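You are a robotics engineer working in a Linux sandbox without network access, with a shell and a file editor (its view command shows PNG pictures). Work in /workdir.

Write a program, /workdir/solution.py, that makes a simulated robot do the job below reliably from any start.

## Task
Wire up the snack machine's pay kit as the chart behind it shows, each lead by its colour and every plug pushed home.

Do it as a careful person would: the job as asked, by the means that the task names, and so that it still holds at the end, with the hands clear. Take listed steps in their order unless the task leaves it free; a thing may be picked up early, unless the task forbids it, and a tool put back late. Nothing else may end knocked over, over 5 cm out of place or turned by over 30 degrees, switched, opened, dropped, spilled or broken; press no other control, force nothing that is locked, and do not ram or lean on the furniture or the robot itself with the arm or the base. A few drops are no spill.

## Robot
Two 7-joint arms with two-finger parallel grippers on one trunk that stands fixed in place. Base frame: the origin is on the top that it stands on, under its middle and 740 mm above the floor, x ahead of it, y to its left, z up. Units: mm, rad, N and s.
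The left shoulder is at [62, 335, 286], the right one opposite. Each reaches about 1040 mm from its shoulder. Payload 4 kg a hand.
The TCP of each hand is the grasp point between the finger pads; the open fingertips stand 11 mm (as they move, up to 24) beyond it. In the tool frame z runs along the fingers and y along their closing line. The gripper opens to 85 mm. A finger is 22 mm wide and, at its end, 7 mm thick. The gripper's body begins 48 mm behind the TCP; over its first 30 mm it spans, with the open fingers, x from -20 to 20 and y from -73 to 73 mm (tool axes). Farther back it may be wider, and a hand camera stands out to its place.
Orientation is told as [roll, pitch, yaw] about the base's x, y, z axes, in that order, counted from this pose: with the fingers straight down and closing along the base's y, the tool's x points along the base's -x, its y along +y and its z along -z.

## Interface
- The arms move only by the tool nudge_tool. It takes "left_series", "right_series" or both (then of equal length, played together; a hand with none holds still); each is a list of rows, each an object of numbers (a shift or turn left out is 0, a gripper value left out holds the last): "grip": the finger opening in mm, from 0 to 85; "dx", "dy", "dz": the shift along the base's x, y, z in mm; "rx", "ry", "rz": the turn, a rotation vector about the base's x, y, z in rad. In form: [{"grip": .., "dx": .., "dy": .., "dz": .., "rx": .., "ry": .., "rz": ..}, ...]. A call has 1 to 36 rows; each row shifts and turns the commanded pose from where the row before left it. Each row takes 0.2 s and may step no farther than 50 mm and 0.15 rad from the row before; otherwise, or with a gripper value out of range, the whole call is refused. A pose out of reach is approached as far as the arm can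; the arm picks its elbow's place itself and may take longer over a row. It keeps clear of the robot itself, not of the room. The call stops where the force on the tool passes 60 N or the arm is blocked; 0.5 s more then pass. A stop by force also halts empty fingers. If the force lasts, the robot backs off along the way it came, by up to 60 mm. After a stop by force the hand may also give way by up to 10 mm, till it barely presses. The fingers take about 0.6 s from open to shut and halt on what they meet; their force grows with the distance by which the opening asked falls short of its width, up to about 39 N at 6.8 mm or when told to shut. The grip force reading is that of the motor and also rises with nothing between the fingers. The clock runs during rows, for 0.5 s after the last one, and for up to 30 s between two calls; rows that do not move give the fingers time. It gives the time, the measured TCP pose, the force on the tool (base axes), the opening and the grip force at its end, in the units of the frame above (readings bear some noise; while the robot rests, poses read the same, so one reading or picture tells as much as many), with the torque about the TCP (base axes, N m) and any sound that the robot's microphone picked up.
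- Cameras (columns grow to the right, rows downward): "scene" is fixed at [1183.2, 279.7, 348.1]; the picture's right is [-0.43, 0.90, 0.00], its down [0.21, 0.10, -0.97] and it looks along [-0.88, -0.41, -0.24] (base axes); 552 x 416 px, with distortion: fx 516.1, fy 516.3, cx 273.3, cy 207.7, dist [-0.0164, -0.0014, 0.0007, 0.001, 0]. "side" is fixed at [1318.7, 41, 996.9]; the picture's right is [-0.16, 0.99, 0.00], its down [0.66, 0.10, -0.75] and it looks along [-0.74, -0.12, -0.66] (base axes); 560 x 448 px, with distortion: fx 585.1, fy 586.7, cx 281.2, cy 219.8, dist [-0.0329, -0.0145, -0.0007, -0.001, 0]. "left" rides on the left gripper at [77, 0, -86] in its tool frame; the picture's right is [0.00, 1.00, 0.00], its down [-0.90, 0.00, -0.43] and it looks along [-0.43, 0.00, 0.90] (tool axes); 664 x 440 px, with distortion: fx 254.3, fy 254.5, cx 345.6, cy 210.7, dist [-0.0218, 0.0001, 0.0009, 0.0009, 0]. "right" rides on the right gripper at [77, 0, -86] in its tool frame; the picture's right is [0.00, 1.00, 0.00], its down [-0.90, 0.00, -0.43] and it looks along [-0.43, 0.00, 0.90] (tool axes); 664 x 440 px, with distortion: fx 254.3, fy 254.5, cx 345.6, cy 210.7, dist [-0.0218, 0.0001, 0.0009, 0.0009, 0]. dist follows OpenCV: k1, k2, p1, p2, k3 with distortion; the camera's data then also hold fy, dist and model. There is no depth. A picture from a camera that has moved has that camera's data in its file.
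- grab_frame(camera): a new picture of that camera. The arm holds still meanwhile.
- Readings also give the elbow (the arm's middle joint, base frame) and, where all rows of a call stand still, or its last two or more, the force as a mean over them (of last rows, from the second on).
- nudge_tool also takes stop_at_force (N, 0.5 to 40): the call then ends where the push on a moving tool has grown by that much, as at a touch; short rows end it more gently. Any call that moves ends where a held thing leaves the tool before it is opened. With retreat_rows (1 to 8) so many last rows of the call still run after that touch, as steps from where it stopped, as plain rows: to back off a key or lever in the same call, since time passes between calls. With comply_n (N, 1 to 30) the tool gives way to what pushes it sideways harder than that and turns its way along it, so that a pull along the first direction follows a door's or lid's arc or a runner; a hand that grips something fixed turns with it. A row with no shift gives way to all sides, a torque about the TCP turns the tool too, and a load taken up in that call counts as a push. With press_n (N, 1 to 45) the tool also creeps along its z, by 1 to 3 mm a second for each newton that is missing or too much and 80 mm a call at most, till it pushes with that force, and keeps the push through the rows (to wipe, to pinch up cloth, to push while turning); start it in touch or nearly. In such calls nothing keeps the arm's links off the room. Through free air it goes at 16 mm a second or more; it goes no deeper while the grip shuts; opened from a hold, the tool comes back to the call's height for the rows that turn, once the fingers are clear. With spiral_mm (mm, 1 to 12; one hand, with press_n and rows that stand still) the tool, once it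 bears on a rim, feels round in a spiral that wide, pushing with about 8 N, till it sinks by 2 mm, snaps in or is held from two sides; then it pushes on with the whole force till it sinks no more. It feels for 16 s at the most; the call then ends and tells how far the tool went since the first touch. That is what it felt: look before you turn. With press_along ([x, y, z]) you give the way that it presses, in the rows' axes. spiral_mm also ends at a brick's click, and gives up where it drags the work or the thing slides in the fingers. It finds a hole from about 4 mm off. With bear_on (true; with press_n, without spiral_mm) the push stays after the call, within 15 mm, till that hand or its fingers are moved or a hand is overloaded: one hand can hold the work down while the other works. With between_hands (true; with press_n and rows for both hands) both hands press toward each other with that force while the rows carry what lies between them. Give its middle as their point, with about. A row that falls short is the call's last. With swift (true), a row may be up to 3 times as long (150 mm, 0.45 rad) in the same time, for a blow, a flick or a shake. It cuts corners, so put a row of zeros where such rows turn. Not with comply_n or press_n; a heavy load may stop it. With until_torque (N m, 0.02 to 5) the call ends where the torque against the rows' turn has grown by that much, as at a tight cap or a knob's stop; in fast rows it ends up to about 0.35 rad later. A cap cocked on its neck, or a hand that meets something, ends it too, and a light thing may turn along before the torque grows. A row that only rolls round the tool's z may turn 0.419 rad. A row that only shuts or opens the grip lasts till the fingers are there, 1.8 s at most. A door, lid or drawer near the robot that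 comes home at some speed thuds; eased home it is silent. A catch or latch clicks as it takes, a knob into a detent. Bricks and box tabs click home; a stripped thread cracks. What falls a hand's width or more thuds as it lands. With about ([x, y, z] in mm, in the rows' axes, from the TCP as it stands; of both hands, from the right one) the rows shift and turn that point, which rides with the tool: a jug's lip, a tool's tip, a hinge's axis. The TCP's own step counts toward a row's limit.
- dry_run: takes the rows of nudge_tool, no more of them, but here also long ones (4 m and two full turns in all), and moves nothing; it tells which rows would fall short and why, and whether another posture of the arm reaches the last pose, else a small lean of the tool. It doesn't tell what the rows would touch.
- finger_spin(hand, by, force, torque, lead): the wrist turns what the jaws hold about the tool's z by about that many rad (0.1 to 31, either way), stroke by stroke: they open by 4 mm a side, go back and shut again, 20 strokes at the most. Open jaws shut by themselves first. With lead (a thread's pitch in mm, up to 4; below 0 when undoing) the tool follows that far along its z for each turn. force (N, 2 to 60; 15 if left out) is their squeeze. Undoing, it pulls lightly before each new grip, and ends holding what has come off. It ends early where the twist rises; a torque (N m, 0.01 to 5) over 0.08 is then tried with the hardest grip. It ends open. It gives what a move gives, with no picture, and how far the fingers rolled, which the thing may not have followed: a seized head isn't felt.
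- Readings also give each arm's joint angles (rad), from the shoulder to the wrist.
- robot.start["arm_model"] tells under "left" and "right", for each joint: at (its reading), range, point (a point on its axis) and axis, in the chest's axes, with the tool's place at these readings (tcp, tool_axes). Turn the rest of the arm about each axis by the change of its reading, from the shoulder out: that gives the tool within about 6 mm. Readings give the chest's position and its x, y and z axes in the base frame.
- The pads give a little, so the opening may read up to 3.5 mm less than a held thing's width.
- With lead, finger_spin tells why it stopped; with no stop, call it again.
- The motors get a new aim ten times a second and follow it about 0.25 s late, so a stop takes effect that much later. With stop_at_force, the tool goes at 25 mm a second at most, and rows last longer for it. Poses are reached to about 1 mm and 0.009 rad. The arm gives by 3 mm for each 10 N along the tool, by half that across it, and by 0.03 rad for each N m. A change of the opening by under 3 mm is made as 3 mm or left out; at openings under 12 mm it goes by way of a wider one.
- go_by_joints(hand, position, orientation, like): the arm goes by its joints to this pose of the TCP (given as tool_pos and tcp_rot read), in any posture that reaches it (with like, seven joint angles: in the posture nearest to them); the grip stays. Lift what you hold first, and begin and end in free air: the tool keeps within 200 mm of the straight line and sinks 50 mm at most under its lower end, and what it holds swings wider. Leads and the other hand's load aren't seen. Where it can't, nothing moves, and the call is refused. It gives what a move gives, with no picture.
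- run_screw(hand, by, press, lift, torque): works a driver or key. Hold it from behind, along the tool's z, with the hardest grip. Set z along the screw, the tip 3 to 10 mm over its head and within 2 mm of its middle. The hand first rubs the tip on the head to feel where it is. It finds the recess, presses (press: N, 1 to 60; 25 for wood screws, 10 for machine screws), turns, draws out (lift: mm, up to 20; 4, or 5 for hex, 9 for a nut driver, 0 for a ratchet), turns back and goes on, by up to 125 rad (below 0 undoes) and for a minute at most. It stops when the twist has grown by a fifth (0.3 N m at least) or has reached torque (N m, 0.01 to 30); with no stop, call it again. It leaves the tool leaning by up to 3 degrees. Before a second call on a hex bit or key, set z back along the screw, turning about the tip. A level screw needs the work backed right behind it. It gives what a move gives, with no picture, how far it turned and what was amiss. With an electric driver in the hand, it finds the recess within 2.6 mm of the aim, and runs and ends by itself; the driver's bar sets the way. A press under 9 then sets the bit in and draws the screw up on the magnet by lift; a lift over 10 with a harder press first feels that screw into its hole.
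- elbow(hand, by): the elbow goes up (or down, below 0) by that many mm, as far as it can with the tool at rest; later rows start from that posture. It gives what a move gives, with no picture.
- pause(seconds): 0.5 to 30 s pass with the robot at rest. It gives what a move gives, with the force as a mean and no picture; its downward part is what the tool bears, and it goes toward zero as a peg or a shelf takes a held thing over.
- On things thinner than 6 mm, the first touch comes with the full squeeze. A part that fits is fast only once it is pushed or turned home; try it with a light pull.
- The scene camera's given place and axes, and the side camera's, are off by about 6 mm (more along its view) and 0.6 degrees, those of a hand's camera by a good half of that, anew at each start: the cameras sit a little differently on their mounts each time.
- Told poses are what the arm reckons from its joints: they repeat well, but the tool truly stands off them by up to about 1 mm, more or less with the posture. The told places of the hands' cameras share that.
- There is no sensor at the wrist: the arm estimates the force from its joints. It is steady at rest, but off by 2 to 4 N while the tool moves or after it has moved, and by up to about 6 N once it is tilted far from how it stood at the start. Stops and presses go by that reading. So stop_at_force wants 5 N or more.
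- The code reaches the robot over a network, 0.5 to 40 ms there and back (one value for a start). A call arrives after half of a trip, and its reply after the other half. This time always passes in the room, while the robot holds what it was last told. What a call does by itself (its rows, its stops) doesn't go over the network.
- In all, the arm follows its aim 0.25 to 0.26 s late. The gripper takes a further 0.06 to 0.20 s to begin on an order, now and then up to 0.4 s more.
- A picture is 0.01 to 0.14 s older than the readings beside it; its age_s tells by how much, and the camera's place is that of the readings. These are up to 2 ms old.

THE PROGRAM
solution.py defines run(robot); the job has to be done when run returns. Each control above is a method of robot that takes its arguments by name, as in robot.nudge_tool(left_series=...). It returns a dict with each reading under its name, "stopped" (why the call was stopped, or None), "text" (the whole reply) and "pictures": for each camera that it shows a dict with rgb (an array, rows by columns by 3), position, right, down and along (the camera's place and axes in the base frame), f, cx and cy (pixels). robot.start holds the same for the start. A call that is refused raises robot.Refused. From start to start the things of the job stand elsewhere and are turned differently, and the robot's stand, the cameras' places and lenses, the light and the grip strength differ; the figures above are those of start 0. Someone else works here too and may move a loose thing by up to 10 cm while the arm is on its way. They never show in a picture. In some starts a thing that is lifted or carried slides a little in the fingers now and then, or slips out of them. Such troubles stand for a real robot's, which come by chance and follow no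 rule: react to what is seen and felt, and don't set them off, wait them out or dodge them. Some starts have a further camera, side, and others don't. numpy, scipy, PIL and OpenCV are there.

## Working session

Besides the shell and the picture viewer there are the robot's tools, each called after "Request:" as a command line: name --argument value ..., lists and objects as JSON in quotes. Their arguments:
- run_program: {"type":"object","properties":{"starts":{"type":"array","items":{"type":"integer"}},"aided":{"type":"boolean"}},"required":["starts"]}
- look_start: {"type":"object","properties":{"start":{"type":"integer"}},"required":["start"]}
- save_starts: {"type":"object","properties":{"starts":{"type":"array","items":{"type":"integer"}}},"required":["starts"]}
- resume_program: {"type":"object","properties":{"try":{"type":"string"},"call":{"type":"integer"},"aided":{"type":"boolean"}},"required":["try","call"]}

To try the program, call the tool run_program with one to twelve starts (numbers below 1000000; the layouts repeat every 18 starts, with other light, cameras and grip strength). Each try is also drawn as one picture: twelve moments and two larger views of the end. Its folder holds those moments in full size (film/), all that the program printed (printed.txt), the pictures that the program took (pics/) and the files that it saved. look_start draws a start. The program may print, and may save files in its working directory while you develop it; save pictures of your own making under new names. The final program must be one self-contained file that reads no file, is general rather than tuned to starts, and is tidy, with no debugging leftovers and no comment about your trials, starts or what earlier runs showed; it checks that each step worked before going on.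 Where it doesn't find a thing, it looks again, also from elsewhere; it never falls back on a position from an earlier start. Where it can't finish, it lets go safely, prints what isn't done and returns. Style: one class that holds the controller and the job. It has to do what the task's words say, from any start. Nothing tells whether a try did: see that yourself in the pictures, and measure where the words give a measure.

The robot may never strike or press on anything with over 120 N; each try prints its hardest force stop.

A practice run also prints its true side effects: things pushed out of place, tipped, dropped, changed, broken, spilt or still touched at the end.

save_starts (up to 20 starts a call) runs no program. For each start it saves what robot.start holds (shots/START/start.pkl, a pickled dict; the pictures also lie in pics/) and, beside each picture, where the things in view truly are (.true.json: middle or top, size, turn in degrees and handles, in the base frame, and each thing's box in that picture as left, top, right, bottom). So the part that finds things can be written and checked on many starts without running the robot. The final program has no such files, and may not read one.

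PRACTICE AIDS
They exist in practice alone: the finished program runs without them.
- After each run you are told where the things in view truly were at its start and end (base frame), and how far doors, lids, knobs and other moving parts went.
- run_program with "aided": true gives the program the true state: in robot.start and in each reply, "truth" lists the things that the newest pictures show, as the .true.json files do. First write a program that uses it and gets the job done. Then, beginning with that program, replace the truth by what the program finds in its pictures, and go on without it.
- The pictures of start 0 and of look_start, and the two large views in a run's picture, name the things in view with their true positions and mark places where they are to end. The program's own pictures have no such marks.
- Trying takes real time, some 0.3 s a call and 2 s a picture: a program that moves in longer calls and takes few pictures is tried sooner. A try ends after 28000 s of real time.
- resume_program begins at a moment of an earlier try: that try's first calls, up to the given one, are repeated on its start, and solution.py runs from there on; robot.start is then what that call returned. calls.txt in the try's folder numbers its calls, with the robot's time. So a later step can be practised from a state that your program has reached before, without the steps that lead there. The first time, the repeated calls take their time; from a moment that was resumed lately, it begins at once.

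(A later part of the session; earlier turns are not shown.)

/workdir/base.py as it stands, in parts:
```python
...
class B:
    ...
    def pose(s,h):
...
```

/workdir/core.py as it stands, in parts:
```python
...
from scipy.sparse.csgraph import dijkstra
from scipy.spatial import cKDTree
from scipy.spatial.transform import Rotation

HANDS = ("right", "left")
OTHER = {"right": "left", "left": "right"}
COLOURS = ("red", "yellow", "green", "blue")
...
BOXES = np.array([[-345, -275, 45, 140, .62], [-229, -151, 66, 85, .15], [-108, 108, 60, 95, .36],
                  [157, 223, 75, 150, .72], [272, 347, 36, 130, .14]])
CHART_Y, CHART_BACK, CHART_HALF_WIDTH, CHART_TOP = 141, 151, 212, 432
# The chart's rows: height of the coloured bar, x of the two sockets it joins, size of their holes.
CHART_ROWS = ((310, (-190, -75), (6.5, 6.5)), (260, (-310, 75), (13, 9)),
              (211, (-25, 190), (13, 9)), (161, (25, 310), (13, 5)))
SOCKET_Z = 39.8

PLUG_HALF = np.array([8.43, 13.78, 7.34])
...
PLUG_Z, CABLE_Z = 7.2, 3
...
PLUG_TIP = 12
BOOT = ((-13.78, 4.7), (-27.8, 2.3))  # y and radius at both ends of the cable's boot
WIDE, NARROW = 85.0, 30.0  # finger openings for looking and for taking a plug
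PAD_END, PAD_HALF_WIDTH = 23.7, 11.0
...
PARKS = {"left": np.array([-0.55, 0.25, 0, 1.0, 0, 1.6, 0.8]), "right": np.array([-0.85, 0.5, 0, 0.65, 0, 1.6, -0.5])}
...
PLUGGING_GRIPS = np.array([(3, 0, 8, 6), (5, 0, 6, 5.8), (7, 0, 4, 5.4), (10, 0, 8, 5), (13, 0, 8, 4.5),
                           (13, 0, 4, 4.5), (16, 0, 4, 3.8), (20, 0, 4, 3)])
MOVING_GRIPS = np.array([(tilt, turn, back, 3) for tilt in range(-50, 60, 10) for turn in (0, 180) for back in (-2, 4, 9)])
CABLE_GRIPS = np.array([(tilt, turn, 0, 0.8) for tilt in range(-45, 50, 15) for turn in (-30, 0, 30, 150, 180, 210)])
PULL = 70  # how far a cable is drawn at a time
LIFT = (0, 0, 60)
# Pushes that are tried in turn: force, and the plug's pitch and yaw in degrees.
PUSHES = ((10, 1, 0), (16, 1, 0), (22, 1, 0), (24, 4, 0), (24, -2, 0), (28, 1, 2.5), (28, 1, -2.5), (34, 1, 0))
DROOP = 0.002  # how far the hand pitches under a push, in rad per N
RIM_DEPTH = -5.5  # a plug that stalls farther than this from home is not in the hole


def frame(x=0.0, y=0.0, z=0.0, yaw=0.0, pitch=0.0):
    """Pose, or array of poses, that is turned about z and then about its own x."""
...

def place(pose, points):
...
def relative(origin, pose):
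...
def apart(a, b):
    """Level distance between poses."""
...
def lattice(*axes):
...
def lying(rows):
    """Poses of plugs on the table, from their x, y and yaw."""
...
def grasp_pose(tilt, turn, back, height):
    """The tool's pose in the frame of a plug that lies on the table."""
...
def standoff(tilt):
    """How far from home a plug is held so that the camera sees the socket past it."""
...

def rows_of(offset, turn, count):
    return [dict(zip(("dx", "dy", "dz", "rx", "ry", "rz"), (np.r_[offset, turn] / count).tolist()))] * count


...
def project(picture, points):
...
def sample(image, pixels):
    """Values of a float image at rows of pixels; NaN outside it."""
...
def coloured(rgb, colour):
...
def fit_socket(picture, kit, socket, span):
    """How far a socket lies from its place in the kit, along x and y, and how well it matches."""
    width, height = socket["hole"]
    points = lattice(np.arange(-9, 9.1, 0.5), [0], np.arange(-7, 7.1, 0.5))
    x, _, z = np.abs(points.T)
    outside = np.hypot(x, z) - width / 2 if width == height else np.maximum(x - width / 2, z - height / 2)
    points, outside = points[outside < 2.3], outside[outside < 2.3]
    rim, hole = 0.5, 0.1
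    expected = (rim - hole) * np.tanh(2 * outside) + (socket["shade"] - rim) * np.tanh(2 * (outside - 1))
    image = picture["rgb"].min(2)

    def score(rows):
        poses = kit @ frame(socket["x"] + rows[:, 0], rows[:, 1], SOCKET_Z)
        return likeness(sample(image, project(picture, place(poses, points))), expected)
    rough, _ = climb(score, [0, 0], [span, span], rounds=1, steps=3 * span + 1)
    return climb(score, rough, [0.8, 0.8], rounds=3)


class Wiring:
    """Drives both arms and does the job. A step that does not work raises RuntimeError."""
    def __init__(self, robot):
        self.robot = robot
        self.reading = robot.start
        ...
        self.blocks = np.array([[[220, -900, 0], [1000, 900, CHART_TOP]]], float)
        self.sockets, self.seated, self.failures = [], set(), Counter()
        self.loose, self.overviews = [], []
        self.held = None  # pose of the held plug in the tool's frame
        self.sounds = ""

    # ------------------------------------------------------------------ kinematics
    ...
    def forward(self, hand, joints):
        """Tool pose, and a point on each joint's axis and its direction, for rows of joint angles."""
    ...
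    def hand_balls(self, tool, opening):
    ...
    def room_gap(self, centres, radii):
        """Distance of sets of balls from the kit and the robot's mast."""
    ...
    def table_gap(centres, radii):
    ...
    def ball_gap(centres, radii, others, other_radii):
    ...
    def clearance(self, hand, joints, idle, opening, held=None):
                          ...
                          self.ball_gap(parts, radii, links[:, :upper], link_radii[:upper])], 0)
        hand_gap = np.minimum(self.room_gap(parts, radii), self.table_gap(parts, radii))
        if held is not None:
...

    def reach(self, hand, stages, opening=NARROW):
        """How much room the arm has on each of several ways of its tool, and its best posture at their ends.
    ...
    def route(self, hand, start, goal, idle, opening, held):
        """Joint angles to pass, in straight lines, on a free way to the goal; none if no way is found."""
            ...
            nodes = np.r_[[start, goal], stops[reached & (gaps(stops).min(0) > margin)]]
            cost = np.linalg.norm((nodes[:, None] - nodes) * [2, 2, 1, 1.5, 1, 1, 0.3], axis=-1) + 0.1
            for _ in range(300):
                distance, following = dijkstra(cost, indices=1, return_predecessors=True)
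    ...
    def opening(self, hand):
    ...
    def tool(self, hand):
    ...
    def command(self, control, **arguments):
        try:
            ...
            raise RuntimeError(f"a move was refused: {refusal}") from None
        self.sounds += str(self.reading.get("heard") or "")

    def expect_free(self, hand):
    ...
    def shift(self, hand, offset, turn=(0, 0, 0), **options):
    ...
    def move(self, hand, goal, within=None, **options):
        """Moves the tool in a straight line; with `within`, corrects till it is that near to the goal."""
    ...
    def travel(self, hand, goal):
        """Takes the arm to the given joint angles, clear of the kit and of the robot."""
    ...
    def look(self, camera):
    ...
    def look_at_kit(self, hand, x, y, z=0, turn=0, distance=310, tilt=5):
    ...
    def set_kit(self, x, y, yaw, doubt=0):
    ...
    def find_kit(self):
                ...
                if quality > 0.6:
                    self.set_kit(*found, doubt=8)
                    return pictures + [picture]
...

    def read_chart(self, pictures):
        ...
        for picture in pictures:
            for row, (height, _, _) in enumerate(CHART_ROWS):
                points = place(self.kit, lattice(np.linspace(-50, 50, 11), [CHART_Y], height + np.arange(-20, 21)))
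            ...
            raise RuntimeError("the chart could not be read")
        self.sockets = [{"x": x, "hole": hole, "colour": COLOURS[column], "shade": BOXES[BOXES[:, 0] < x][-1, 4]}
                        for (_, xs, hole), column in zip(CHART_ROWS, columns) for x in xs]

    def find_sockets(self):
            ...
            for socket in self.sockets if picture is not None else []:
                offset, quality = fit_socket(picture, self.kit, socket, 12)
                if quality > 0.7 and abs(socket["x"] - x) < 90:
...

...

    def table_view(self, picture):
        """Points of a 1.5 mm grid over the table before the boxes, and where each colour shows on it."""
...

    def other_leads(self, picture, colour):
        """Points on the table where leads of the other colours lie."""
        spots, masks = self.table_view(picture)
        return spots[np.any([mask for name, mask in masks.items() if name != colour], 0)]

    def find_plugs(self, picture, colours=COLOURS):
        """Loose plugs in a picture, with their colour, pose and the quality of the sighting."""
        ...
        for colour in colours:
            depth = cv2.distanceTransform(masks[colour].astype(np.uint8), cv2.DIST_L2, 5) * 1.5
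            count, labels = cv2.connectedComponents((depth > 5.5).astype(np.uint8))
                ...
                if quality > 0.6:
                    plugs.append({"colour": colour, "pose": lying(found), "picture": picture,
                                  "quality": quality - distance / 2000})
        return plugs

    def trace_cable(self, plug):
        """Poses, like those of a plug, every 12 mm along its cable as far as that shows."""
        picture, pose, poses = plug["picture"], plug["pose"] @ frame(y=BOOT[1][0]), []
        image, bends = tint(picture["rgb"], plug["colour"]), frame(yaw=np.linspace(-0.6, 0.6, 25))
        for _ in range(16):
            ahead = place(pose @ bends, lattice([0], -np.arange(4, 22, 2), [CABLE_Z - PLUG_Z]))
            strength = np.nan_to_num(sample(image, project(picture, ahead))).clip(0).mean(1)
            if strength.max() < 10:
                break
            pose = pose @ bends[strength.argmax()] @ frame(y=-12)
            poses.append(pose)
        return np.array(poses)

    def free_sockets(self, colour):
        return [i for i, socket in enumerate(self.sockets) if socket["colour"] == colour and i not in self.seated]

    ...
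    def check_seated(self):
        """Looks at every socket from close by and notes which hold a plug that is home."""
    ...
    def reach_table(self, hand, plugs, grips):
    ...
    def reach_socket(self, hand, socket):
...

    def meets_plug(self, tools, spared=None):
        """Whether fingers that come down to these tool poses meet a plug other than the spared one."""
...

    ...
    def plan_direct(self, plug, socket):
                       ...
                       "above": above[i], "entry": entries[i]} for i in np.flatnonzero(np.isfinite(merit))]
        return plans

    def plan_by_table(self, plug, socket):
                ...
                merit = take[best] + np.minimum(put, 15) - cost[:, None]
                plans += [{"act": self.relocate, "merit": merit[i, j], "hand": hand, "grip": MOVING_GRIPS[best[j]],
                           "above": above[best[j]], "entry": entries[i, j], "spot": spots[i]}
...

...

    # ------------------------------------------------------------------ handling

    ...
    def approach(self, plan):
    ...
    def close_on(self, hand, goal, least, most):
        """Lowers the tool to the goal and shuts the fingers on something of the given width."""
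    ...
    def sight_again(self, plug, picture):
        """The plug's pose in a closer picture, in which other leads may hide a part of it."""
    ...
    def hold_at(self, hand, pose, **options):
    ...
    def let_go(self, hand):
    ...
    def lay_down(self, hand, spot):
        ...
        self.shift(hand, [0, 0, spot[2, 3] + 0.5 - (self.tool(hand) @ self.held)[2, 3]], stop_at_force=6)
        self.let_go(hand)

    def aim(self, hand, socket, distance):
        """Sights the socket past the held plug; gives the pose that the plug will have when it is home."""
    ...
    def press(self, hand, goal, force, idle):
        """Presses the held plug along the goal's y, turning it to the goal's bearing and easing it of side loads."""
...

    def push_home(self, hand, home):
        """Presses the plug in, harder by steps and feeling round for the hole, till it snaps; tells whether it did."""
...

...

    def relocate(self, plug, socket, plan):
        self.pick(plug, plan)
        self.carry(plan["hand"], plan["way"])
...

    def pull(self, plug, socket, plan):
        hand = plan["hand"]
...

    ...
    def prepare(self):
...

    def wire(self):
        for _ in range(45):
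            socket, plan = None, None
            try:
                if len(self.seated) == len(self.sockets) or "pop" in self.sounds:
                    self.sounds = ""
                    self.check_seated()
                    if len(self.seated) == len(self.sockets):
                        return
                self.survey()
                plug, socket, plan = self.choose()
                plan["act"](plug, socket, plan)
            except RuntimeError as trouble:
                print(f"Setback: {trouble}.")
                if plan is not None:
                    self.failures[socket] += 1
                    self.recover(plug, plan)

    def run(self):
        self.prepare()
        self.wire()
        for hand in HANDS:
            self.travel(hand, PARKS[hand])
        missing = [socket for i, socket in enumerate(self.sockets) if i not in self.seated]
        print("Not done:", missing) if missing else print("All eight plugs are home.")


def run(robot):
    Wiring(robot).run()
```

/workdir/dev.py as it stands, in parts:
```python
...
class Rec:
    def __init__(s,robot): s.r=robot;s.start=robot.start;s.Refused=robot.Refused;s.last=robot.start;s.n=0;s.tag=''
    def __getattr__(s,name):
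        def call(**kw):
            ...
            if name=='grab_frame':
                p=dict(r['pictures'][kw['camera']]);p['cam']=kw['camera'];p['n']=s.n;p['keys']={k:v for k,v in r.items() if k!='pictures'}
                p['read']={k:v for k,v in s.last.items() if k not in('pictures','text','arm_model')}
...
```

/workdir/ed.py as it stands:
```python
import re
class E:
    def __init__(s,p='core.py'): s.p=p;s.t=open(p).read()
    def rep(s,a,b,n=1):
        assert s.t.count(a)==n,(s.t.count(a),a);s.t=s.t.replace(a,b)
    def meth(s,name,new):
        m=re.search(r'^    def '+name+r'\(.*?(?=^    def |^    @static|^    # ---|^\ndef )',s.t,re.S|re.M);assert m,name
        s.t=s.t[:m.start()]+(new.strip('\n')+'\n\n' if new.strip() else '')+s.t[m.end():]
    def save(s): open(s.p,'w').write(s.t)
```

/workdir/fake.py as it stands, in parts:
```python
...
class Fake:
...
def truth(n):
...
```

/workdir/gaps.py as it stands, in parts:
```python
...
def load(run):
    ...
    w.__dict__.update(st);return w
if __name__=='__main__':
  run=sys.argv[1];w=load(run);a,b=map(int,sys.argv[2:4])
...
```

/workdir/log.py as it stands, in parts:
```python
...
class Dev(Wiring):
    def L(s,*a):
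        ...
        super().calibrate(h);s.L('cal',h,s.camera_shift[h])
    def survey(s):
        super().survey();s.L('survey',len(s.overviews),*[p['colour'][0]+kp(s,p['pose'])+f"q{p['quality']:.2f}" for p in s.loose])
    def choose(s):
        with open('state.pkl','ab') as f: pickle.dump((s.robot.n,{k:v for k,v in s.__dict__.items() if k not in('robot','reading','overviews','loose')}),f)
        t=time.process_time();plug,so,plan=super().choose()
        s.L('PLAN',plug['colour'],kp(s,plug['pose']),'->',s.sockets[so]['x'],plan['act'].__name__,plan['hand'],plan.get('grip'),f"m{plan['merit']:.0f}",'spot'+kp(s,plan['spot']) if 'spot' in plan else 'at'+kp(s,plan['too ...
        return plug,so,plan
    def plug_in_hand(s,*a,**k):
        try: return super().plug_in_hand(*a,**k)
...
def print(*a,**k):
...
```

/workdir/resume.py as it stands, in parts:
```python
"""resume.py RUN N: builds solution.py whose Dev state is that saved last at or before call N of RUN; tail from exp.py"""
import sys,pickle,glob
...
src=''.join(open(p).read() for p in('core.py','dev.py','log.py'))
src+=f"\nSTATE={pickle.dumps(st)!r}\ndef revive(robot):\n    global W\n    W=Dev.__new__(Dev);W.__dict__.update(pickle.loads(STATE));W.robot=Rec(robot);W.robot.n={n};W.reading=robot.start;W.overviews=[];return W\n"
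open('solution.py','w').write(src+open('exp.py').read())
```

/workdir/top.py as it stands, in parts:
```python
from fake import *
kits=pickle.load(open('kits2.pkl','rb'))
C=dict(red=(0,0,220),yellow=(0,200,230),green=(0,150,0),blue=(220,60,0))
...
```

```bash
cd /workdir && cp core.py core_020.py && cat > e4.py <<'EOF'
from ed import E
import re
e=E()
e.rep("from scipy.spatial import cKDTree\n","from scipy.spatial.distance import cdist\n")
e.rep('''# The chart's rows: height of the coloured bar, x of the two sockets it joins, size of their holes.
CHART_ROWS = ((310, (-190, -75), (6.5, 6.5)), (260, (-310, 75), (13, 9)),
              (211, (-25, 190), (13, 9)), (161, (25, 310), (13, 5)))
''','''# The chart's rows: height of the coloured bar, x of the two sockets it joins, size of their holes, length of the lead.
CHART_ROWS = ((310, (-190, -75), (6.5, 6.5), 430), (260, (-310, 75), (13, 9), 680),
              (211, (-25, 190), (13, 9), 430), (161, (25, 310), (13, 5), 680))
''')
e.rep("SOCKET_Z = 39.8","SOCKET_Z = 39.6")
e.rep("PULL = 70  # how far a cable is drawn at a time\n","")
e.rep('''# Pushes that are tried in turn: force, and the plug's pitch and yaw in degrees.
PUSHES = ((10, 1, 0), (16, 1, 0), (22, 1, 0), (24, 4, 0), (24, -2, 0), (28, 1, 2.5), (28, 1, -2.5), (34, 1, 0))
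DROOP = 0.002  # how far the hand pitches under a push, in rad per N
RIM_DEPTH = -5.5  # a plug that stalls farther than this from home is not in the hole
''','''# Places tried for the hole (x, z), and the pushes at each: force, and how near to home it must bring the plug.
PROBES = ((0, 0), (0, 1.8), (0, -1.8), (1.8, 0), (-1.8, 0), (0, 3.6), (0, -3.6))
PUSHES = ((10, 7.7), (16, 6.5), (22, 5.5), (28, 0))
DROOP = 0.002  # how far the hand pitches under a push, in rad per N
''')
e.rep('''def rows_of(''','''def lead_curve(start, end, length):
    """Level points along a lead that bows between plugs at these two poses."""
    t = np.linspace(0, 1, 100)[:, None]
    chord = start[:2, 3] + t * t * (3 - 2 * t) * (end - start)[:2, 3]
    bow = -3 * t * (1 - t) * ((1 - t) * start[:2, 1] + t * end[:2, 1])
    curves = chord + np.arange(20, 420, 20)[:, None, None] * bow
    return curves[np.abs(np.linalg.norm(np.diff(curves, axis=1), axis=2).sum(1) - length).argmin()]


def hindrance(upper, lower):
    """From 0 to 1: how surely one lead covers the plug of another, or will be hooked when that plug is carried."""
    if upper["colour"] == lower["colour"]:
        return 0
    body, tail, way = (cdist(upper["lead"], lower[part]).min() for part in ("body", "tail", "way"))
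    return 1 if max(tail, way) < 7 else np.interp(body, [22, 42], [1, 0])


def foreign(leads, colour):
    return np.concatenate([points for name, points in leads.items() if name != colour] + [np.zeros((1, 3))])


def covered(plug, leads):
    """Whether another lead runs over the plug, or arches so near to it that the fingers would catch it."""
    x, y, z = place(np.linalg.inv(plug["pose"]), foreign(leads, plug["colour"])).T
    return ((np.abs(y + 4) < 20) & (np.abs(x) < np.where(z > 3, 19, 6))).sum() > 4


def rows_of(''')
e.rep('''        self.sockets, self.seated, self.failures = [], set(), Counter()
        self.loose, self.overviews = [], []
        self.held = None  # pose of the held plug in the tool's frame
        self.sounds = ""
''','''        self.sockets, self.seated = [], set()
        self.loose, self.leads = [], {}
        self.held = None  # pose of the held plug in the tool's frame
        self.heard, self.failures, self.remedies = Counter(), Counter(), {}
''')
e.rep('''        self.sounds += str(self.reading.get("heard") or "")
''','''        self.heard.update({sound: str(self.reading.get("heard")).count(sound) for sound in ("snap", "pop")})
''')
e.rep("hand_gap = np.minimum(self.room_gap(parts, radii), self.table_gap(parts, radii))","hand_gap = np.minimum(self.room_gap(parts, radii), self.table_gap(parts, radii) - SOCKET_Z)")
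e.rep('''            cost = np.linalg.norm((nodes[:, None] - nodes) * [2, 2, 1, 1.5, 1, 1, 0.3], axis=-1) + 0.1
''','''            marks = np.c_[nodes * [2, 2, 1, 1.5, 1, 1, 0.3], self.forward(hand, nodes)[0][:, :3, 3] / (300 if held is None else 40)]
            cost = cdist(marks, marks) + 0.1
''')
e.rep("self.set_kit(*found, doubt=8)","self.set_kit(*found, doubt=15)")
e.rep("for row, (height, _, _) in enumerate(CHART_ROWS):","for row, (height, *_) in enumerate(CHART_ROWS):")
e.rep('''        self.sockets = [{"x": x, "hole": hole, "colour": COLOURS[column], "shade": BOXES[BOXES[:, 0] < x][-1, 4]}
                        for (_, xs, hole), column in zip(CHART_ROWS, columns) for x in xs]
''','''        self.sockets = [{"x": x, "hole": hole, "length": length, "colour": COLOURS[column],
                         "shade": BOXES[BOXES[:, 0] < x][-1, 4]}
                        for (_, xs, hole, length), column in zip(CHART_ROWS, columns) for x in xs]
''')
e.rep("fit_socket(picture, self.kit, socket, 12)","fit_socket(picture, self.kit, socket, 24)")
e.rep("steps=3 * span + 1","steps=min(3 * span + 1, 55)")
e.meth('table_view','')
e.meth('other_leads','''
    def find_leads(self, pictures):
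        """Points on the lead of each colour. Near a socket that holds it, a lead arches over the table."""
        leads = {}
        for colour in COLOURS:
            spots = place(self.kit, lattice(np.arange(-450, 450, 2), np.arange(-380, 0, 2), [CABLE_Z]))
            for socket in self.seated.intersection(self.sockets_for(colour)):
                way = np.linalg.norm((spots - self.home(socket)[:3, 3])[:, :2], axis=1)
                spots[:, 2] = np.maximum(spots[:, 2], np.interp(way, [45, 160], [SOCKET_Z, CABLE_Z]))
            views = [sample(picture["rgb"], project(picture, spots.reshape(450, -1, 3))) for picture in pictures]
            leads[colour] = spots[coloured(np.nan_to_num(views), colour).any(0).ravel()]
        return leads
''')
e.rep('''        spots, masks = self.table_view(picture)
        taken''','''        spots = place(self.kit, lattice(np.arange(-480, 480, 1.5), np.arange(-420, 60, 1.5), [PLUG_Z])).reshape(640, -1, 3)
        view = np.nan_to_num(sample(picture["rgb"], project(picture, spots)))
        taken''')
e.rep("masks[colour].astype(np.uint8)","coloured(view, colour).astype(np.uint8)")
e.rep('''                    plugs.append({"colour": colour, "pose": lying(found), "picture": picture,
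                                  "quality": quality - distance / 2000})
''','''                    plugs.append({"colour": colour, "pose": lying(found), "quality": quality - distance / 2000})
''')
e.meth('trace_cable','''
    def trace_cable(self, plug):
        """Poses, like those of a plug, every 20 mm along the first part of its cable."""
        points = np.r_[place(plug["pose"], [[0, BOOT[1][0], 0]]), self.leads[plug["colour"]][::2]][:, :2]
        steps = cdist(points, points)
        distance, previous = dijkstra(np.where(steps < 35, steps ** 1.5, 0), indices=0, return_predecessors=True)
        path = [np.where(np.isfinite(distance), distance, 0).argmax()]
        while path[-1] != 0:
            path.append(previous[path[-1]])
        path = points[path[::-1]]
        along = np.r_[0, np.cumsum(np.linalg.norm(np.diff(path, axis=0), axis=1))]
        x, y = (np.interp(np.arange(10, min(along[-1] - 30, 230), 10), along, values) for values in path.T)
        return frame(x[1:-1], y[1:-1], PLUG_Z, np.arctan2(x[2:] - x[:-2], y[:-2] - y[2:]))[::2]
''')
e.meth('free_sockets','''
    def sockets_for(self, colour):
        return [i for i, socket in enumerate(self.sockets) if socket["colour"] == colour]

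    def pair_up(self, sightings):
        """The best sightings of loose plugs, each with its socket and the pose of its lead's other end."""
        loose = []
        for colour in COLOURS:
            sockets, plugs = self.sockets_for(colour), []
            free = [socket for socket in sockets if socket not in self.seated]
            for plug in sorted(sightings, key=lambda plug: -plug["quality"]):
                if plug["colour"] == colour and all(apart(plug["pose"], other["pose"]) > 22 for other in plugs):
                    plugs.append(plug)
            plugs = plugs[:len(free)]
            ways = np.reshape([apart(plug["pose"], self.home(i)) for plug in plugs for i in free], (len(plugs), len(free)))
            taken = {free[j]: plugs[i] for i, j in zip(*linear_sum_assignment(ways ** 2))}
            for socket, other in (sockets, sockets[::-1]):
                if socket in taken:
                    loose.append(dict(taken[socket], socket=socket, partner=taken[other]["pose"] if other in taken else self.home(other)))
        return loose
''')
e.meth('survey','''
    def survey(self, anew=False):
        """Looks over the table, from more places if need be, till every loose plug has been seen."""
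        views = [("right", -170, -70, 0), ("right", 170, -70, 0), ("right", 0, -200, 0), ("left", 250, -100, 0.3),
                 ("right", -300, -60, 0.6), ("right", 0, -40, -0.7), ("right", -300, -220, 0), ("right", 250, -220, 0)]
        pictures, sightings = [], []
        for i in self.random.permutation(len(views)) if anew else range(len(views)):
            hand, x, y, turn = views[i]
            picture = self.look_at_kit(hand, x, y, turn=turn)
            if picture is not None:
                pictures.append(picture)
                sightings += self.find_plugs(picture)
                if len(self.pair_up(sightings)) + len(self.seated) == len(self.sockets):
                    break
        if not pictures:
            raise RuntimeError("no hand can look at the table")
        self.loose, self.leads = self.pair_up(sightings), self.find_leads(pictures)
''')
a=e.t.index("    def meets_plug");b=e.t.index("    # ------------------------------------------------------------------ handling")
e.t=e.t[:a]+'''    def other_plugs(self, plug):
        poses = [other["pose"] for other in self.loose if other is not plug] + [self.home(i) for i in self.seated]
        return np.array(poses + [frame()])

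    def meets_plug(self, tools, plugs):
        """Whether fingers that come down to these tool poses meet a plug at any of those poses."""
        balls = place(plugs, [[0, -20, 0], [0, -7, 0], [0, 7, 0]]).reshape(-1, 3)
        return np.any([self.ball_gap(*self.hand_balls(frame(z=rise) @ tools, NARROW), balls, 10) < 0
                       for rise in np.linspace(0, LIFT[2], 5)], 0)

    def reach_loose(self, hand, plug, grips):
        merit, joints = self.reach_table(hand, plug["pose"][None], grips)
        blocked = self.meets_plug(plug["pose"] @ grasp_pose(*grips.T), self.other_plugs(plug))
        return np.where(blocked, -np.inf, merit[0]), joints[0]

    def lie(self, plug, pose):
        """How a lead lies with this plug at the pose: the part that moves with the plug, the stretch
        just behind it, the plug's body and its way from there to the socket."""
        curve = lead_curve(pose, plug["partner"], self.sockets[plug["socket"]]["length"])
        along = np.cumsum(np.linalg.norm(np.diff(curve, axis=0), axis=1))
        way = np.linspace(pose[:2, 3], place(self.home(plug["socket"]), [[0, -40, 0]])[0, :2], 50)
        return {"colour": plug["colour"], "lead": curve[:70], "tail": curve[1:][along < 160], "way": way,
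                "body": place(pose, [[0, 8, 0], [0, -15, 0]])[:, :2]}

    def harm_done(self, plug, poses):
        """For each pose of the plug, how many of the other loose plugs its lead would hinder."""
        others = [self.lie(other, other["pose"]) for other in self.loose]
        return np.array([sum(hindrance(lie, other) for other in others) for lie in (self.lie(plug, pose) for pose in poses)])

    def harm_suffered(self, plug, poses):
        """For each pose of the plug, how many leads would hinder it once their loose plugs are home."""
        others = [self.lie(other, self.home(other["socket"])) for other in self.loose]
        return np.array([sum(hindrance(other, lie) for other in others) for lie in (self.lie(plug, pose) for pose in poses)])

    def crowding(self, plug, poses, room):
        """By how much the poses lack the given room from the leads of other colours."""
        return np.maximum(0, room - cdist(poses[:, :2, 3], foreign(self.leads, plug["colour"])[::2, :2]).min(1))

    def spots_for(self, socket):
        """Spots on the table, each with a cost for the way on from there into the socket."""
        if "spots" not in self.sockets[socket]:
            spots = self.kit @ frame(*lattice(np.arange(-330, 331, 30), [-48, -65, -90, -120, -160, -200, -240]).T, PLUG_Z)
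            onward = np.full(len(spots), -np.inf)
            for hand in HANDS:
                grips = PLUGGING_GRIPS[np.isfinite(self.reach_socket(hand, socket)[0])]
                if len(grips):
                    onward = np.maximum(onward, self.reach_table(hand, spots, grips[[0, -1]])[0].max(1))
            good = np.isfinite(onward)
            farther = 60 + apart(spots[:, None], spots[good]).min(1, initial=np.inf) / 2
            cost = np.where(good, -2 * np.minimum(onward, 20), farther) + apart(spots, self.home(socket)) / 10
            self.sockets[socket]["spots"] = spots, cost
        return self.sockets[socket]["spots"]

    def plan_direct(self, plug):
        """Plans that take the plug from where it lies into its socket."""
        plans = []
        for hand in HANDS:
            take, above = self.reach_loose(hand, plug, PLUGGING_GRIPS)
            put, entries = self.reach_socket(hand, plug["socket"])
            merit = np.minimum(take, put) - 0.3 * np.abs(PLUGGING_GRIPS[:, 0] - 17) - 10 * (hand == "left")
            plans += [{"act": self.plug_in, "merit": merit[i], "hand": hand, "grip": PLUGGING_GRIPS[i],
                       "above": above[i], "entry": entries[i]} for i in np.flatnonzero(np.isfinite(merit))]
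        return plans

    def plan_by_table(self, plug, aside=False):
        """Plans that lay the plug on a clear spot: one nearer to going into its socket, or out of the other leads' way."""
        socket = self.sockets[plug["socket"]]
        spots, cost = self.spots_for(plug["socket"])
        way, span = apart(spots, plug["pose"]), apart(spots, plug["partner"])
        clear = ((apart(spots[:, None], self.other_plugs(plug)).min(1) > 50) & (way > 25) & (way < 260)
                 & (span < max(socket["length"] - 150, apart(plug["pose"], plug["partner"]))))
        spots, cost = spots[clear], (cost + way / 10)[clear]
        # A plug that is laid beyond its lead's other end twists the lead.
        side = np.sign(socket["x"] - self.sockets[plug["socket"] ^ 1]["x"])
        harm = self.harm_done(plug, spots) + (side * (spots - plug["partner"])[:, :3, 3] @ self.kit[:3, 0] < 50)
        if aside:
            harm += self.harm_suffered(plug, spots)
            cost[harm > self.harm_suffered(plug, [plug["pose"]]) - 0.4] = np.inf
        cost += (150 if aside else 60) * harm + 2.5 * self.crowding(plug, spots, 35)
        few = [i for i in np.argsort(cost)[:70] if np.isfinite(cost[i])]
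        plans = []
        for hand in HANDS if few else ():
            take, above = self.reach_loose(hand, plug, MOVING_GRIPS)
            take = np.minimum(take, 20) - np.abs(MOVING_GRIPS - [5, 0, 4, 3]) @ [0.5, 0.1, 1, 0] - 5 * (hand == "left")
            leaders = {tuple(MOVING_GRIPS[i, :2]): i for i in np.argsort(take) if np.isfinite(take[i])}
            best = sorted(leaders.values(), key=lambda i: -take[i])[:4]
            if best:
                put, entries = self.reach_table(hand, spots[few], MOVING_GRIPS[best])
                merit = take[best] + np.minimum(put, 15) - cost[few, None]
                plans += [{"act": self.relocate, "merit": merit[i, j], "hand": hand, "grip": MOVING_GRIPS[best[j]],
                           "above": above[best[j]], "entry": entries[i, j], "spot": spots[few[i]], "harm": harm[few[i]]}
                          for i, j in np.argwhere(np.isfinite(merit))]
        return plans

    def plan_pull(self, plug):
        """Plans that draw a plug which the fingers cannot get at out into the open by its cable."""
        holds = self.trace_cable(plug)
        if not len(holds):
            return []
        at, bearing, way = lattice(range(len(holds)), np.radians(np.arange(-75, 76, 25)), [50, 80, 120]).T
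        at = at.astype(int)
        pulls = -way[:, None] * (holds[at] @ frame(yaw=bearing))[:, :3, 1]
        # The cable is stiff: a plug near the fingers keeps its place to them, one farther off trails behind.
        slack = holds[at, :3, 3] - plug["pose"][:3, 3]
        length = np.linalg.norm(slack, axis=1, keepdims=True)
        trailed = slack * (pulls * slack).sum(1, keepdims=True) / length ** 2
        ends = frame(*(trailed + (pulls - trailed) * np.clip(1.3 - length / 200, 0.2, 1)).T) @ plug["pose"]
        cost = apart(ends, self.kit @ frame(y=-130)) / 2 + way / 5 + length[:, 0] / 10
        cost += 3 * self.crowding(plug, ends, 38) + 4 * self.crowding(plug, holds, 30)[at]
        cost += 2 * np.maximum(0, 50 - apart(ends[:, None], self.other_plugs(plug)).min(1))
        cost += 20 * self.harm_suffered(plug, ends) + 3 * np.maximum(0, relative(self.kit, ends)[:, 1, 3] + 60)
        cost[place(np.linalg.inv(self.kit), holds[at, :3, 3] + pulls)[:, 1] < -300] = np.inf
        cost = cost[:, None] + np.abs(CABLE_GRIPS[:, 0]) / 3 + 20 * (CABLE_GRIPS[:, 1] % 180 != 0)
        tools = holds[:, None] @ grasp_pose(*CABLE_GRIPS.T)
        cost[self.meets_plug(tools, np.r_[self.other_plugs(plug), [plug["pose"]]])[at]] = np.inf
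        plans = []
        for hand in HANDS:
            worth = np.minimum(self.reach_table(hand, holds, CABLE_GRIPS)[0][at], 15) - cost
            i, grip = np.unravel_index(np.argsort(-worth, axis=None)[:min(150, np.isfinite(worth).sum())], worth.shape)
            if len(i):
                start = tools[at[i], grip]
                drawn = frame(*pulls[i].T) @ start
                merit, above = self.reach(hand, [frame(*LIFT) @ drawn, drawn, (drawn + start) / 2, start, frame(*LIFT) @ start])
                merit = np.minimum(merit, 15) - cost[i, grip]
                plans += [{"act": self.pull, "merit": merit[j], "hand": hand, "above": above[j], "tool": start[j],
                           "pull": pulls[i[j]]} for j in np.flatnonzero(np.isfinite(merit))]
        return plans

    def best_of(self, plug, plans):
        """The best plan for which a free way is found. After failures, chance has a say."""
        doubt = 4 * self.failures[plug["socket"]]
        for plan in sorted(plans, key=lambda plan: doubt * self.random.normal() - plan["merit"])[:4]:
            if "grip" in plan:
                hand, held = plan["hand"], np.linalg.inv(grasp_pose(*plan["grip"]))
                plan["way"] = self.route(hand, plan["above"], plan["entry"], PARKS[OTHER[hand]], 2 * PLUG_HALF[0], held)
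            if plan.get("way", True):
                return dict(plan, plug=plug)
        return None

    def plan_onward(self, plug):
        """The plan that does the most to get this plug home."""
        planners = [self.plan_direct, self.plan_by_table, self.plan_pull]
        remedy = self.plan_pull if covered(plug, self.leads) else self.remedies.get(plug["socket"])
        for planner in sorted(planners, key=lambda planner: planner != remedy):
            plan = self.best_of(plug, planner(plug))
            if plan is not None:
                return dict(plan, last_resort=remedy == self.plan_pull)
        return None

    def choose(self):
        """The next move. Outer sockets go first, but no lead is laid over a plug that is still to be taken."""
        harm = {plug["socket"]: self.harm_done(plug, [self.home(plug["socket"])])[0] for plug in self.loose}
        plugs = sorted(self.loose, key=lambda plug: (self.failures[plug["socket"]] // 3, -abs(self.sockets[plug["socket"]]["x"])))
        for plug in plugs:
            plan = self.plan_onward(plug) if harm[plug["socket"]] < 0.5 else None
            if plan is not None and plan.get("harm", 0) < 0.5:
                return plan
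        for plug in sorted(plugs, key=lambda plug: -self.harm_suffered(plug, [plug["pose"]])[0]):
            if not covered(plug, self.leads) and self.failures[plug["socket"]] < 3:
                plan = self.best_of(plug, self.plan_by_table(plug, aside=True))
                if plan is not None:
                    self.failures[plug["socket"]] += 1
                    return plan
        for plug in sorted(plugs, key=lambda plug: harm[plug["socket"]] + self.failures[plug["socket"]] / 6):
            plan = self.plan_onward(plug)
            if plan is not None:
                return plan
        return None

'''+e.t[b:]
e.meth('pick','''
    def pick(self, plan):
        hand, plug, grip = plan["hand"], plan["plug"], plan["grip"].copy()
        self.approach(plan)
        picture = self.look(hand)
        plug["pose"], leads = self.sight_again(plug, picture), self.find_leads([picture])
        self.remedies[plug["socket"]] = self.plan_pull
        if covered(plug, leads) and not plan.get("last_resort"):
            raise RuntimeError(f"another lead lies over the {plug['colour']} plug")
        beside = np.abs(place(np.linalg.inv(plug["pose"]), foreign(leads, plug["colour"])) + [0, grip[2], 0])
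        if ((beside[:, 0] < NARROW / 2 + 10) & (beside[:, 1] < PAD_HALF_WIDTH + 3)).sum() > 3:
            grip[3] = max(grip[3], 5.3)
        self.close_on(hand, plug["pose"] @ grasp_pose(*grip), 15.7, 18)
        del self.remedies[plug["socket"]]
        # The pads square the plug, so only its place and pitch between them stay as they were.
        nominal = np.linalg.inv(grasp_pose(*grip))
        error = relative(nominal, relative(self.tool(hand), plug["pose"]))
        self.held = nominal @ frame(0, error[1, 3], error[2, 3], 0, error[2, 1])
        self.move(hand, frame(*LIFT) @ self.tool(hand))
''')
e.meth('push_home','''
    def push(self, hand, goal):
        """Presses the plug in, harder by steps while it goes on, and eases off; tells whether it snapped home."""
        idle, snaps = self.force(hand), self.heard["snap"]
        for force, near in PUSHES:
            self.press(hand, goal, force, idle)
            short = -relative(goal, self.tool(hand) @ self.held)[1, 3]
            if self.heard["snap"] > snaps or short > near or self.opening(hand) < 12:
                break
        self.press(hand, goal, 3, idle)
        return self.heard["snap"] > snaps
''')
e.meth('plug_in','''
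    def plug_in(self, plan):
        hand, plug, distance = plan["hand"], plan["plug"], standoff(plan["grip"][0])
        self.pick(plan)
        self.carry(hand, plan["way"])
        home = self.aim(hand, plug["socket"], distance)
        for x, z in PROBES:
            self.hold_at(hand, home @ frame(x, -PLUG_TIP - 4, z), within=0.3)
            if self.push(hand, home @ frame(x, 0, z)):
                self.seated.add(plug["socket"])
                return self.let_go(hand)
            self.expect_plug(hand)
        self.hold_at(hand, home @ frame(y=-distance))
        if self.failures[plug["socket"]]:
            self.remedies[plug["socket"]] = self.plan_by_table
        raise RuntimeError(f"the {plug['colour']} plug did not go home")
''')
e.meth('carry','''
    def expect_plug(self, hand):
        if self.opening(hand) < 12:
            raise RuntimeError("the plug slipped out of the fingers")

    def carry(self, hand, way):
        for stop in way:
            self.travel(hand, stop)
            self.expect_plug(hand)
''')
e.rep('''    def relocate(self, plug, socket, plan):
        self.pick(plug, plan)''','''    def relocate(self, plan):
        self.pick(plan)''')
e.rep("def pull(self, plug, socket, plan):","def pull(self, plan):")
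e.rep('''        self.let_go(hand)
        self.failures[socket] += 1
''','''        self.let_go(hand)
        self.remedies.pop(plan["plug"]["socket"], None)
''')
e.meth('recover','''
    def recover(self, plan):
        """Lays a plug that is still held back where it was, opens the hand and lifts it clear."""
        hand = plan["hand"]
        if self.held is not None and self.opening(hand) > 12:
            self.shift(hand, [0, 0, 20])
            self.travel(hand, plan["above"])
            self.lay_down(hand, plan["plug"]["pose"])
        elif self.tool(hand)[2, 3] < 75 or self.held is not None:
            self.let_go(hand)
''')
e.meth('wire','''
    def wire(self):
        stuck = 0
        for _ in range(50):
            if len(self.seated) == len(self.sockets) or self.heard["pop"] or stuck:
                self.heard["pop"] = 0
                self.check_seated()
                if len(self.seated) == len(self.sockets):
                    return
            self.survey(anew=stuck > 0)
            plan = self.choose()
            stuck = 0 if plan is not None else stuck + 1
            if stuck > 3:
                raise RuntimeError("no loose plug was found within reach")
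            try:
                if plan is not None:
                    plan["act"](plan)
            except RuntimeError as trouble:
                print(f"Setback: {trouble}.")
                self.failures[plan["plug"]["socket"]] += 1
                self.recover(plan)
''')
e.meth('run','''
    def run(self):
        try:
            self.prepare()
            self.wire()
        except RuntimeError as trouble:
            print(f"Giving up: {trouble}.")
        for hand in HANDS:
            self.travel(hand, PARKS[hand])
        missing = [socket["x"] for i, socket in enumerate(self.sockets) if i not in self.seated]
        print("Not done:", missing) if missing or not self.sockets else print("All eight plugs are home.")
''')
e.save()
e=E('log.py')
e.rep("""def survey(s):
        super().survey();s.L('survey',len(s.overviews),""","""def survey(s,**k):
        n=s.robot.pics;super().survey(**k);s.L('survey',s.robot.pics-n,""")
e.rep("if k not in('robot','reading','overviews','loose')}","if k not in('robot','reading','remedies')}")
e.rep("""plug,so,plan=super().choose()
""","""plan=super().choose()
        if plan is None: s.L('NOPLAN');return None
        plug=plan['plug'];so=plug['socket']
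""")
e.rep("return plug,so,plan","return plan")
e.rep("""f'{time.process_time()-t:.1f}s')""","""f"h{s.harm_done(plug,[s.home(so)])[0]:.1f}/{plan.get('harm',0):.1f}",'COV'*int(covered(plug,s.leads)),f'{time.process_time()-t:.0f}s')""")
e.save()
e=E('dev.py')
e.rep("s.tag=''","s.pics=0");e.rep("p=dict(r['pictures'][kw['camera']]);","s.pics+=1;p=dict(r['pictures'][kw['camera']]);");e.rep(";p['keys']={k:v for k,v in r.items() if k!='pictures'}","")
e.save()
e=E('resume.py');e.rep("W.overviews=[]","W.remedies={}");e.save()
EOF
python3 e4.py && cat > plantest.py <<'EOF'
from fake import *
import time,sys
kits=pickle.load(open('kits2.pkl','rb'))
rng=np.random.default_rng(1)
def mk(s):
    w=Wiring(Fake(s))
    w.set_kit(*kits[s]);w.sockets=[{"x":x,"hole":h,"colour":c,"length":L,"shade":BOXES[BOXES[:,0]<x][-1,4]} for (_,xs,h,L),c in zip(CHART_ROWS,COLOURS) for x in xs]
    return w
def see(w,P):
    w.loose=w.pair_up(P);w.leads={}
    for c in COLOURS:
        so=w.sockets_for(c);E=[next((p['pose'] for p in w.loose if p['socket']==i),w.home(i)) for i in so]
        cv=lead_curve(*E,w.sockets[so[0]]['length']);cv=np.linspace(cv[:-1],cv[1:],6,axis=1,endpoint=False).reshape(-1,2);z=np.full(len(cv),3.)
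        for i in w.seated&set(so): z=np.maximum(z,np.interp(np.linalg.norm(cv-w.home(i)[:2,3],axis=1),[45,160],[40,3]))
        w.leads[c]=np.c_[cv,z]
if __name__=='__main__':
  for s in map(int,sys.argv[1:]) if sys.argv[1:] else range(18):
    w=mk(s)
    P=[dict(colour=c,pose=frame(x,y,PLUG_Z,np.radians(a)),quality=1,id=i) for i,(c,x,y,a) in enumerate(truth(s))]
    o=[];t=time.time();K=lambda p:str(relative(w.kit,p)[:2,3].round().astype(int).tolist()).replace(' ','')[1:-1]
    for k in range(22):
        if len(w.seated)==8:break
        see(w,P);f=sum(w.failures.values());plan=w.choose()
        if plan is None: o.append('STUCK '+str([(p['colour'],K(p['pose'])) for p in w.loose]));break
        h=plan['hand'];act=plan['act'].__name__;so=plan['plug']['socket'];plug=next(p for p in P if p['id']==plan['plug']['id'])
        r='' if len(plan.get('way',[0]))==1 else f"/{len(plan['way'])}"
        x=f"{w.sockets[so]['x']}{'L'*(h=='left')}"+(f"t{plan['grip'][0]:.0f}{'f'*int(plan['grip'][1]>0)}" if 'grip' in plan and (h=='left' or act!='plug_in') else '')+r+'COV'*int(covered(plan['plug'],w.leads))
        if act=='plug_in':
            hd=w.harm_done(plan['plug'],[w.home(so)])[0];x+=f'!{hd:.1f}'*int(hd>.25)
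            w.seated.add(so);P=[p for p in P if p is not plug]
        elif act=='relocate': x=f"[{'A'*(sum(w.failures.values())>f)}{x} {K(plug['pose'])}>{K(plan['spot'])}{f' !{plan["harm"]:.1f}'*int(plan['harm']>.25)}]";plug['pose']=plan['spot']@frame(*rng.normal(size=2)*3,0,rng.normal()*.15)
        else:
            hold=place(plan['tool'],[[0,0,23.7]])[0];hold[2]=PLUG_Z;d=hold-plug['pose'][:3,3];L=np.linalg.norm(d);old=K(plug['pose']);p=plan['pull'];tr=d*(p@d)/L**2
            plug['pose']=frame(*(tr+(p-tr)*np.clip(1.3-L/200,.2,1)))@plug['pose'];x=f"[PULL {x} {old}>{K(plug['pose'])} L{L:.0f}]"
        o.append(x)
    print(s,':',*o,f'{time.time()-t:.0f}s',flush=True)
EOF
sed -i 's/{f'"'"' !{plan\["harm"\]:.1f}'"'"'\*int(plan\['"'"'harm'"'"'\]>.25)}/{HH(plan)}/; s/^def mk(s):/HH=lambda p:f" !{p['"'"'harm'"'"']:.1f}"*int(p['"'"'harm'"'"']>.25)\ndef mk(s):/' plantest.py
(python3 plantest.py 0 1 2 3 4 5 6 7 8 > pt1.txt 2>&1 & python3 plantest.py 9 10 11 12 13 14 15 16 17 > pt2.txt 2>&1; wait; cat pt1.txt pt2.txt)
```

```text
0 : -310Lt3 310Lt13 [-190Lt-10/2 -220,-128>-210,-48] -190Lt3 190 -75 75 [A-25t0 72,-198>120,-120] 25 -25/2 18s
1 : 310Lt13 [-190Lt-10 -281,-94>-210,-48] [-310t50 -349,-94>-270,-48] -310Lt3 -190Lt3 190 [A25t0/2 26,-127>120,-65] -25 75/2 -75 25 22s
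2 : [PULL -310 -327,-53>-281,-68 L68] [-310Lt0 -281,-68>-180,-48] -310Lt3 310Lt3 -190Lt3 190 -25!0.5 25 75/2 -75 26s
3 : [-310t10 -193,-141>-180,-65] -310Lt3!0.3 310Lt7/3 [PULL -190 -272,-32>-179,-108 L48] -190 190 -75 [A25t0 -5,-151>-120,-90] 75 -25 25 34s
4 : [-310t20/3 -301,-196>-180,-65] -310Lt3 310Lt7/2 -190Lt3 190 -75 [A-25t0 83,-119>120,-90] 75 25 -25/2 15s
5 : 310Lt5/2 -190 -310 -75 75 [A-25t-10 78,-189>-60,-200] [190Lt-10 213,-150>120,-48] 190Lt13 25 -25 16s
6 : -310 [PULL 310L 298,-46>196,-110 L48] [310Lt0 196,-110>180,-65] 310Lt3 -190 -75 25 75 [-25Lt-10/2 113,-126>120,-65] [190Lt-10 249,-92>180,-90] -25Lt3 [190Lt0 180,-93>120,-48] 190Lt13 24s
7 : -310 -190 [PULL 190L 232,-40>166,-80 L68] -75 [A25t0 15,-169>-30,-160] [310Lt-20/2 294,-145>60,-120] 310Lt3 [A75t0/2 7,-99>-120,-65] -25Lt3/2 [190Lt0 166,-80>120,-48 !0.4] 190Lt10 75 25 37s
8 : [310Lt-10/2 275,-99>90,-65] 310Lt3 -190 -310 [190Lt-10/2 155,-108>90,-48] 190Lt13 [A-25t10 21,-148>-30,-90] 75Lt3 -75 25 -25 15s
9 : [-310t50 -335,-61>-270,-48] -310Lt3 310Lt3 -190/3 190 25!0.3 75 -75/2 -25 7s
10 : [-310t30/3 -315,-144>-210,-48] -310Lt3 310Lt7/3 [PULL -190 -253,1>-171,-82 L68] -190 190 -75!0.4 25 [A-25t0 0,-202>0,-120] 75 -25 30s
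11 : [PULL -310 -336,-31>-229,-73 L68] -310Lt3 310Lt7/3 -190Lt3 190/2 25!0.3 75/2 -75 [-25t40 -13,-33>-30,-65] -25 21s
12 : [-310t30 -322,-159>-210,-48] -310Lt3 310Lt13 -190Lt3 190Lt16 -75 25/2 75 -25/2 8s
13 : [-310t40 -310,-96>-150,-48] -310Lt3 310Lt10 [-190t30 -201,-125>-210,-90] -190 190 -75 25 [A75t10/2 -35,-40>120,-90] -25 75 27s
14 : [-310t30 -286,-121>-210,-48] -310Lt3 310Lt10 190 -75 -190Lt3 [A75t0 -6,-123>0,-200] -25/2 25 75 17s
15 : -310/2 [310Lt-10 297,-114>180,-90] 310Lt3 -190 [PULL 190 225,-187>116,-187 L88] -75 [A75t0/2 2,-122>-120,-90] -25 25 [190t20 116,-187>90,-48] 190Lt13 75 58s
16 : -310 [310Lt-20/4 330,-120>300,-120] [310Lt-20 300,-124>150,-120] [310Lt0 150,-123>180,-65] 310Lt3 -190 -75 -25!0.4 [190Lt-10/2 225,-129>120,-48] 190Lt13!0.4 25 75 22s
17 : -310 [310Lt-10 310,-70>180,-90] 310Lt3 -190 [190Lt-10 242,-95>180,-90] [190Lt0 183,-93>180,-65] [190Lt0 180,-69>210,-65] [190Lt0 210,-64>180,-65] [190Lt0 177,-64>210,-65] [190Lt0 211,-63>180,-65] [190Lt0 181,-61>210,-65] [190Lt0 208,-63>180,-65] [190Lt0 183,-66>210,-65] [190Lt0 210,-66>180,-65] [190Lt0 181,-70>210,-65] [190Lt0 213,-63>180,-65] [190Lt0 180,-64>210,-65] [190Lt0 213,-64>180,-65] -75 [A-25Lt0/2 104,-75>120,-48] [190Lt0 179,-62>210,-65] [190Lt0 211,-67>180,-65] 25s
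```

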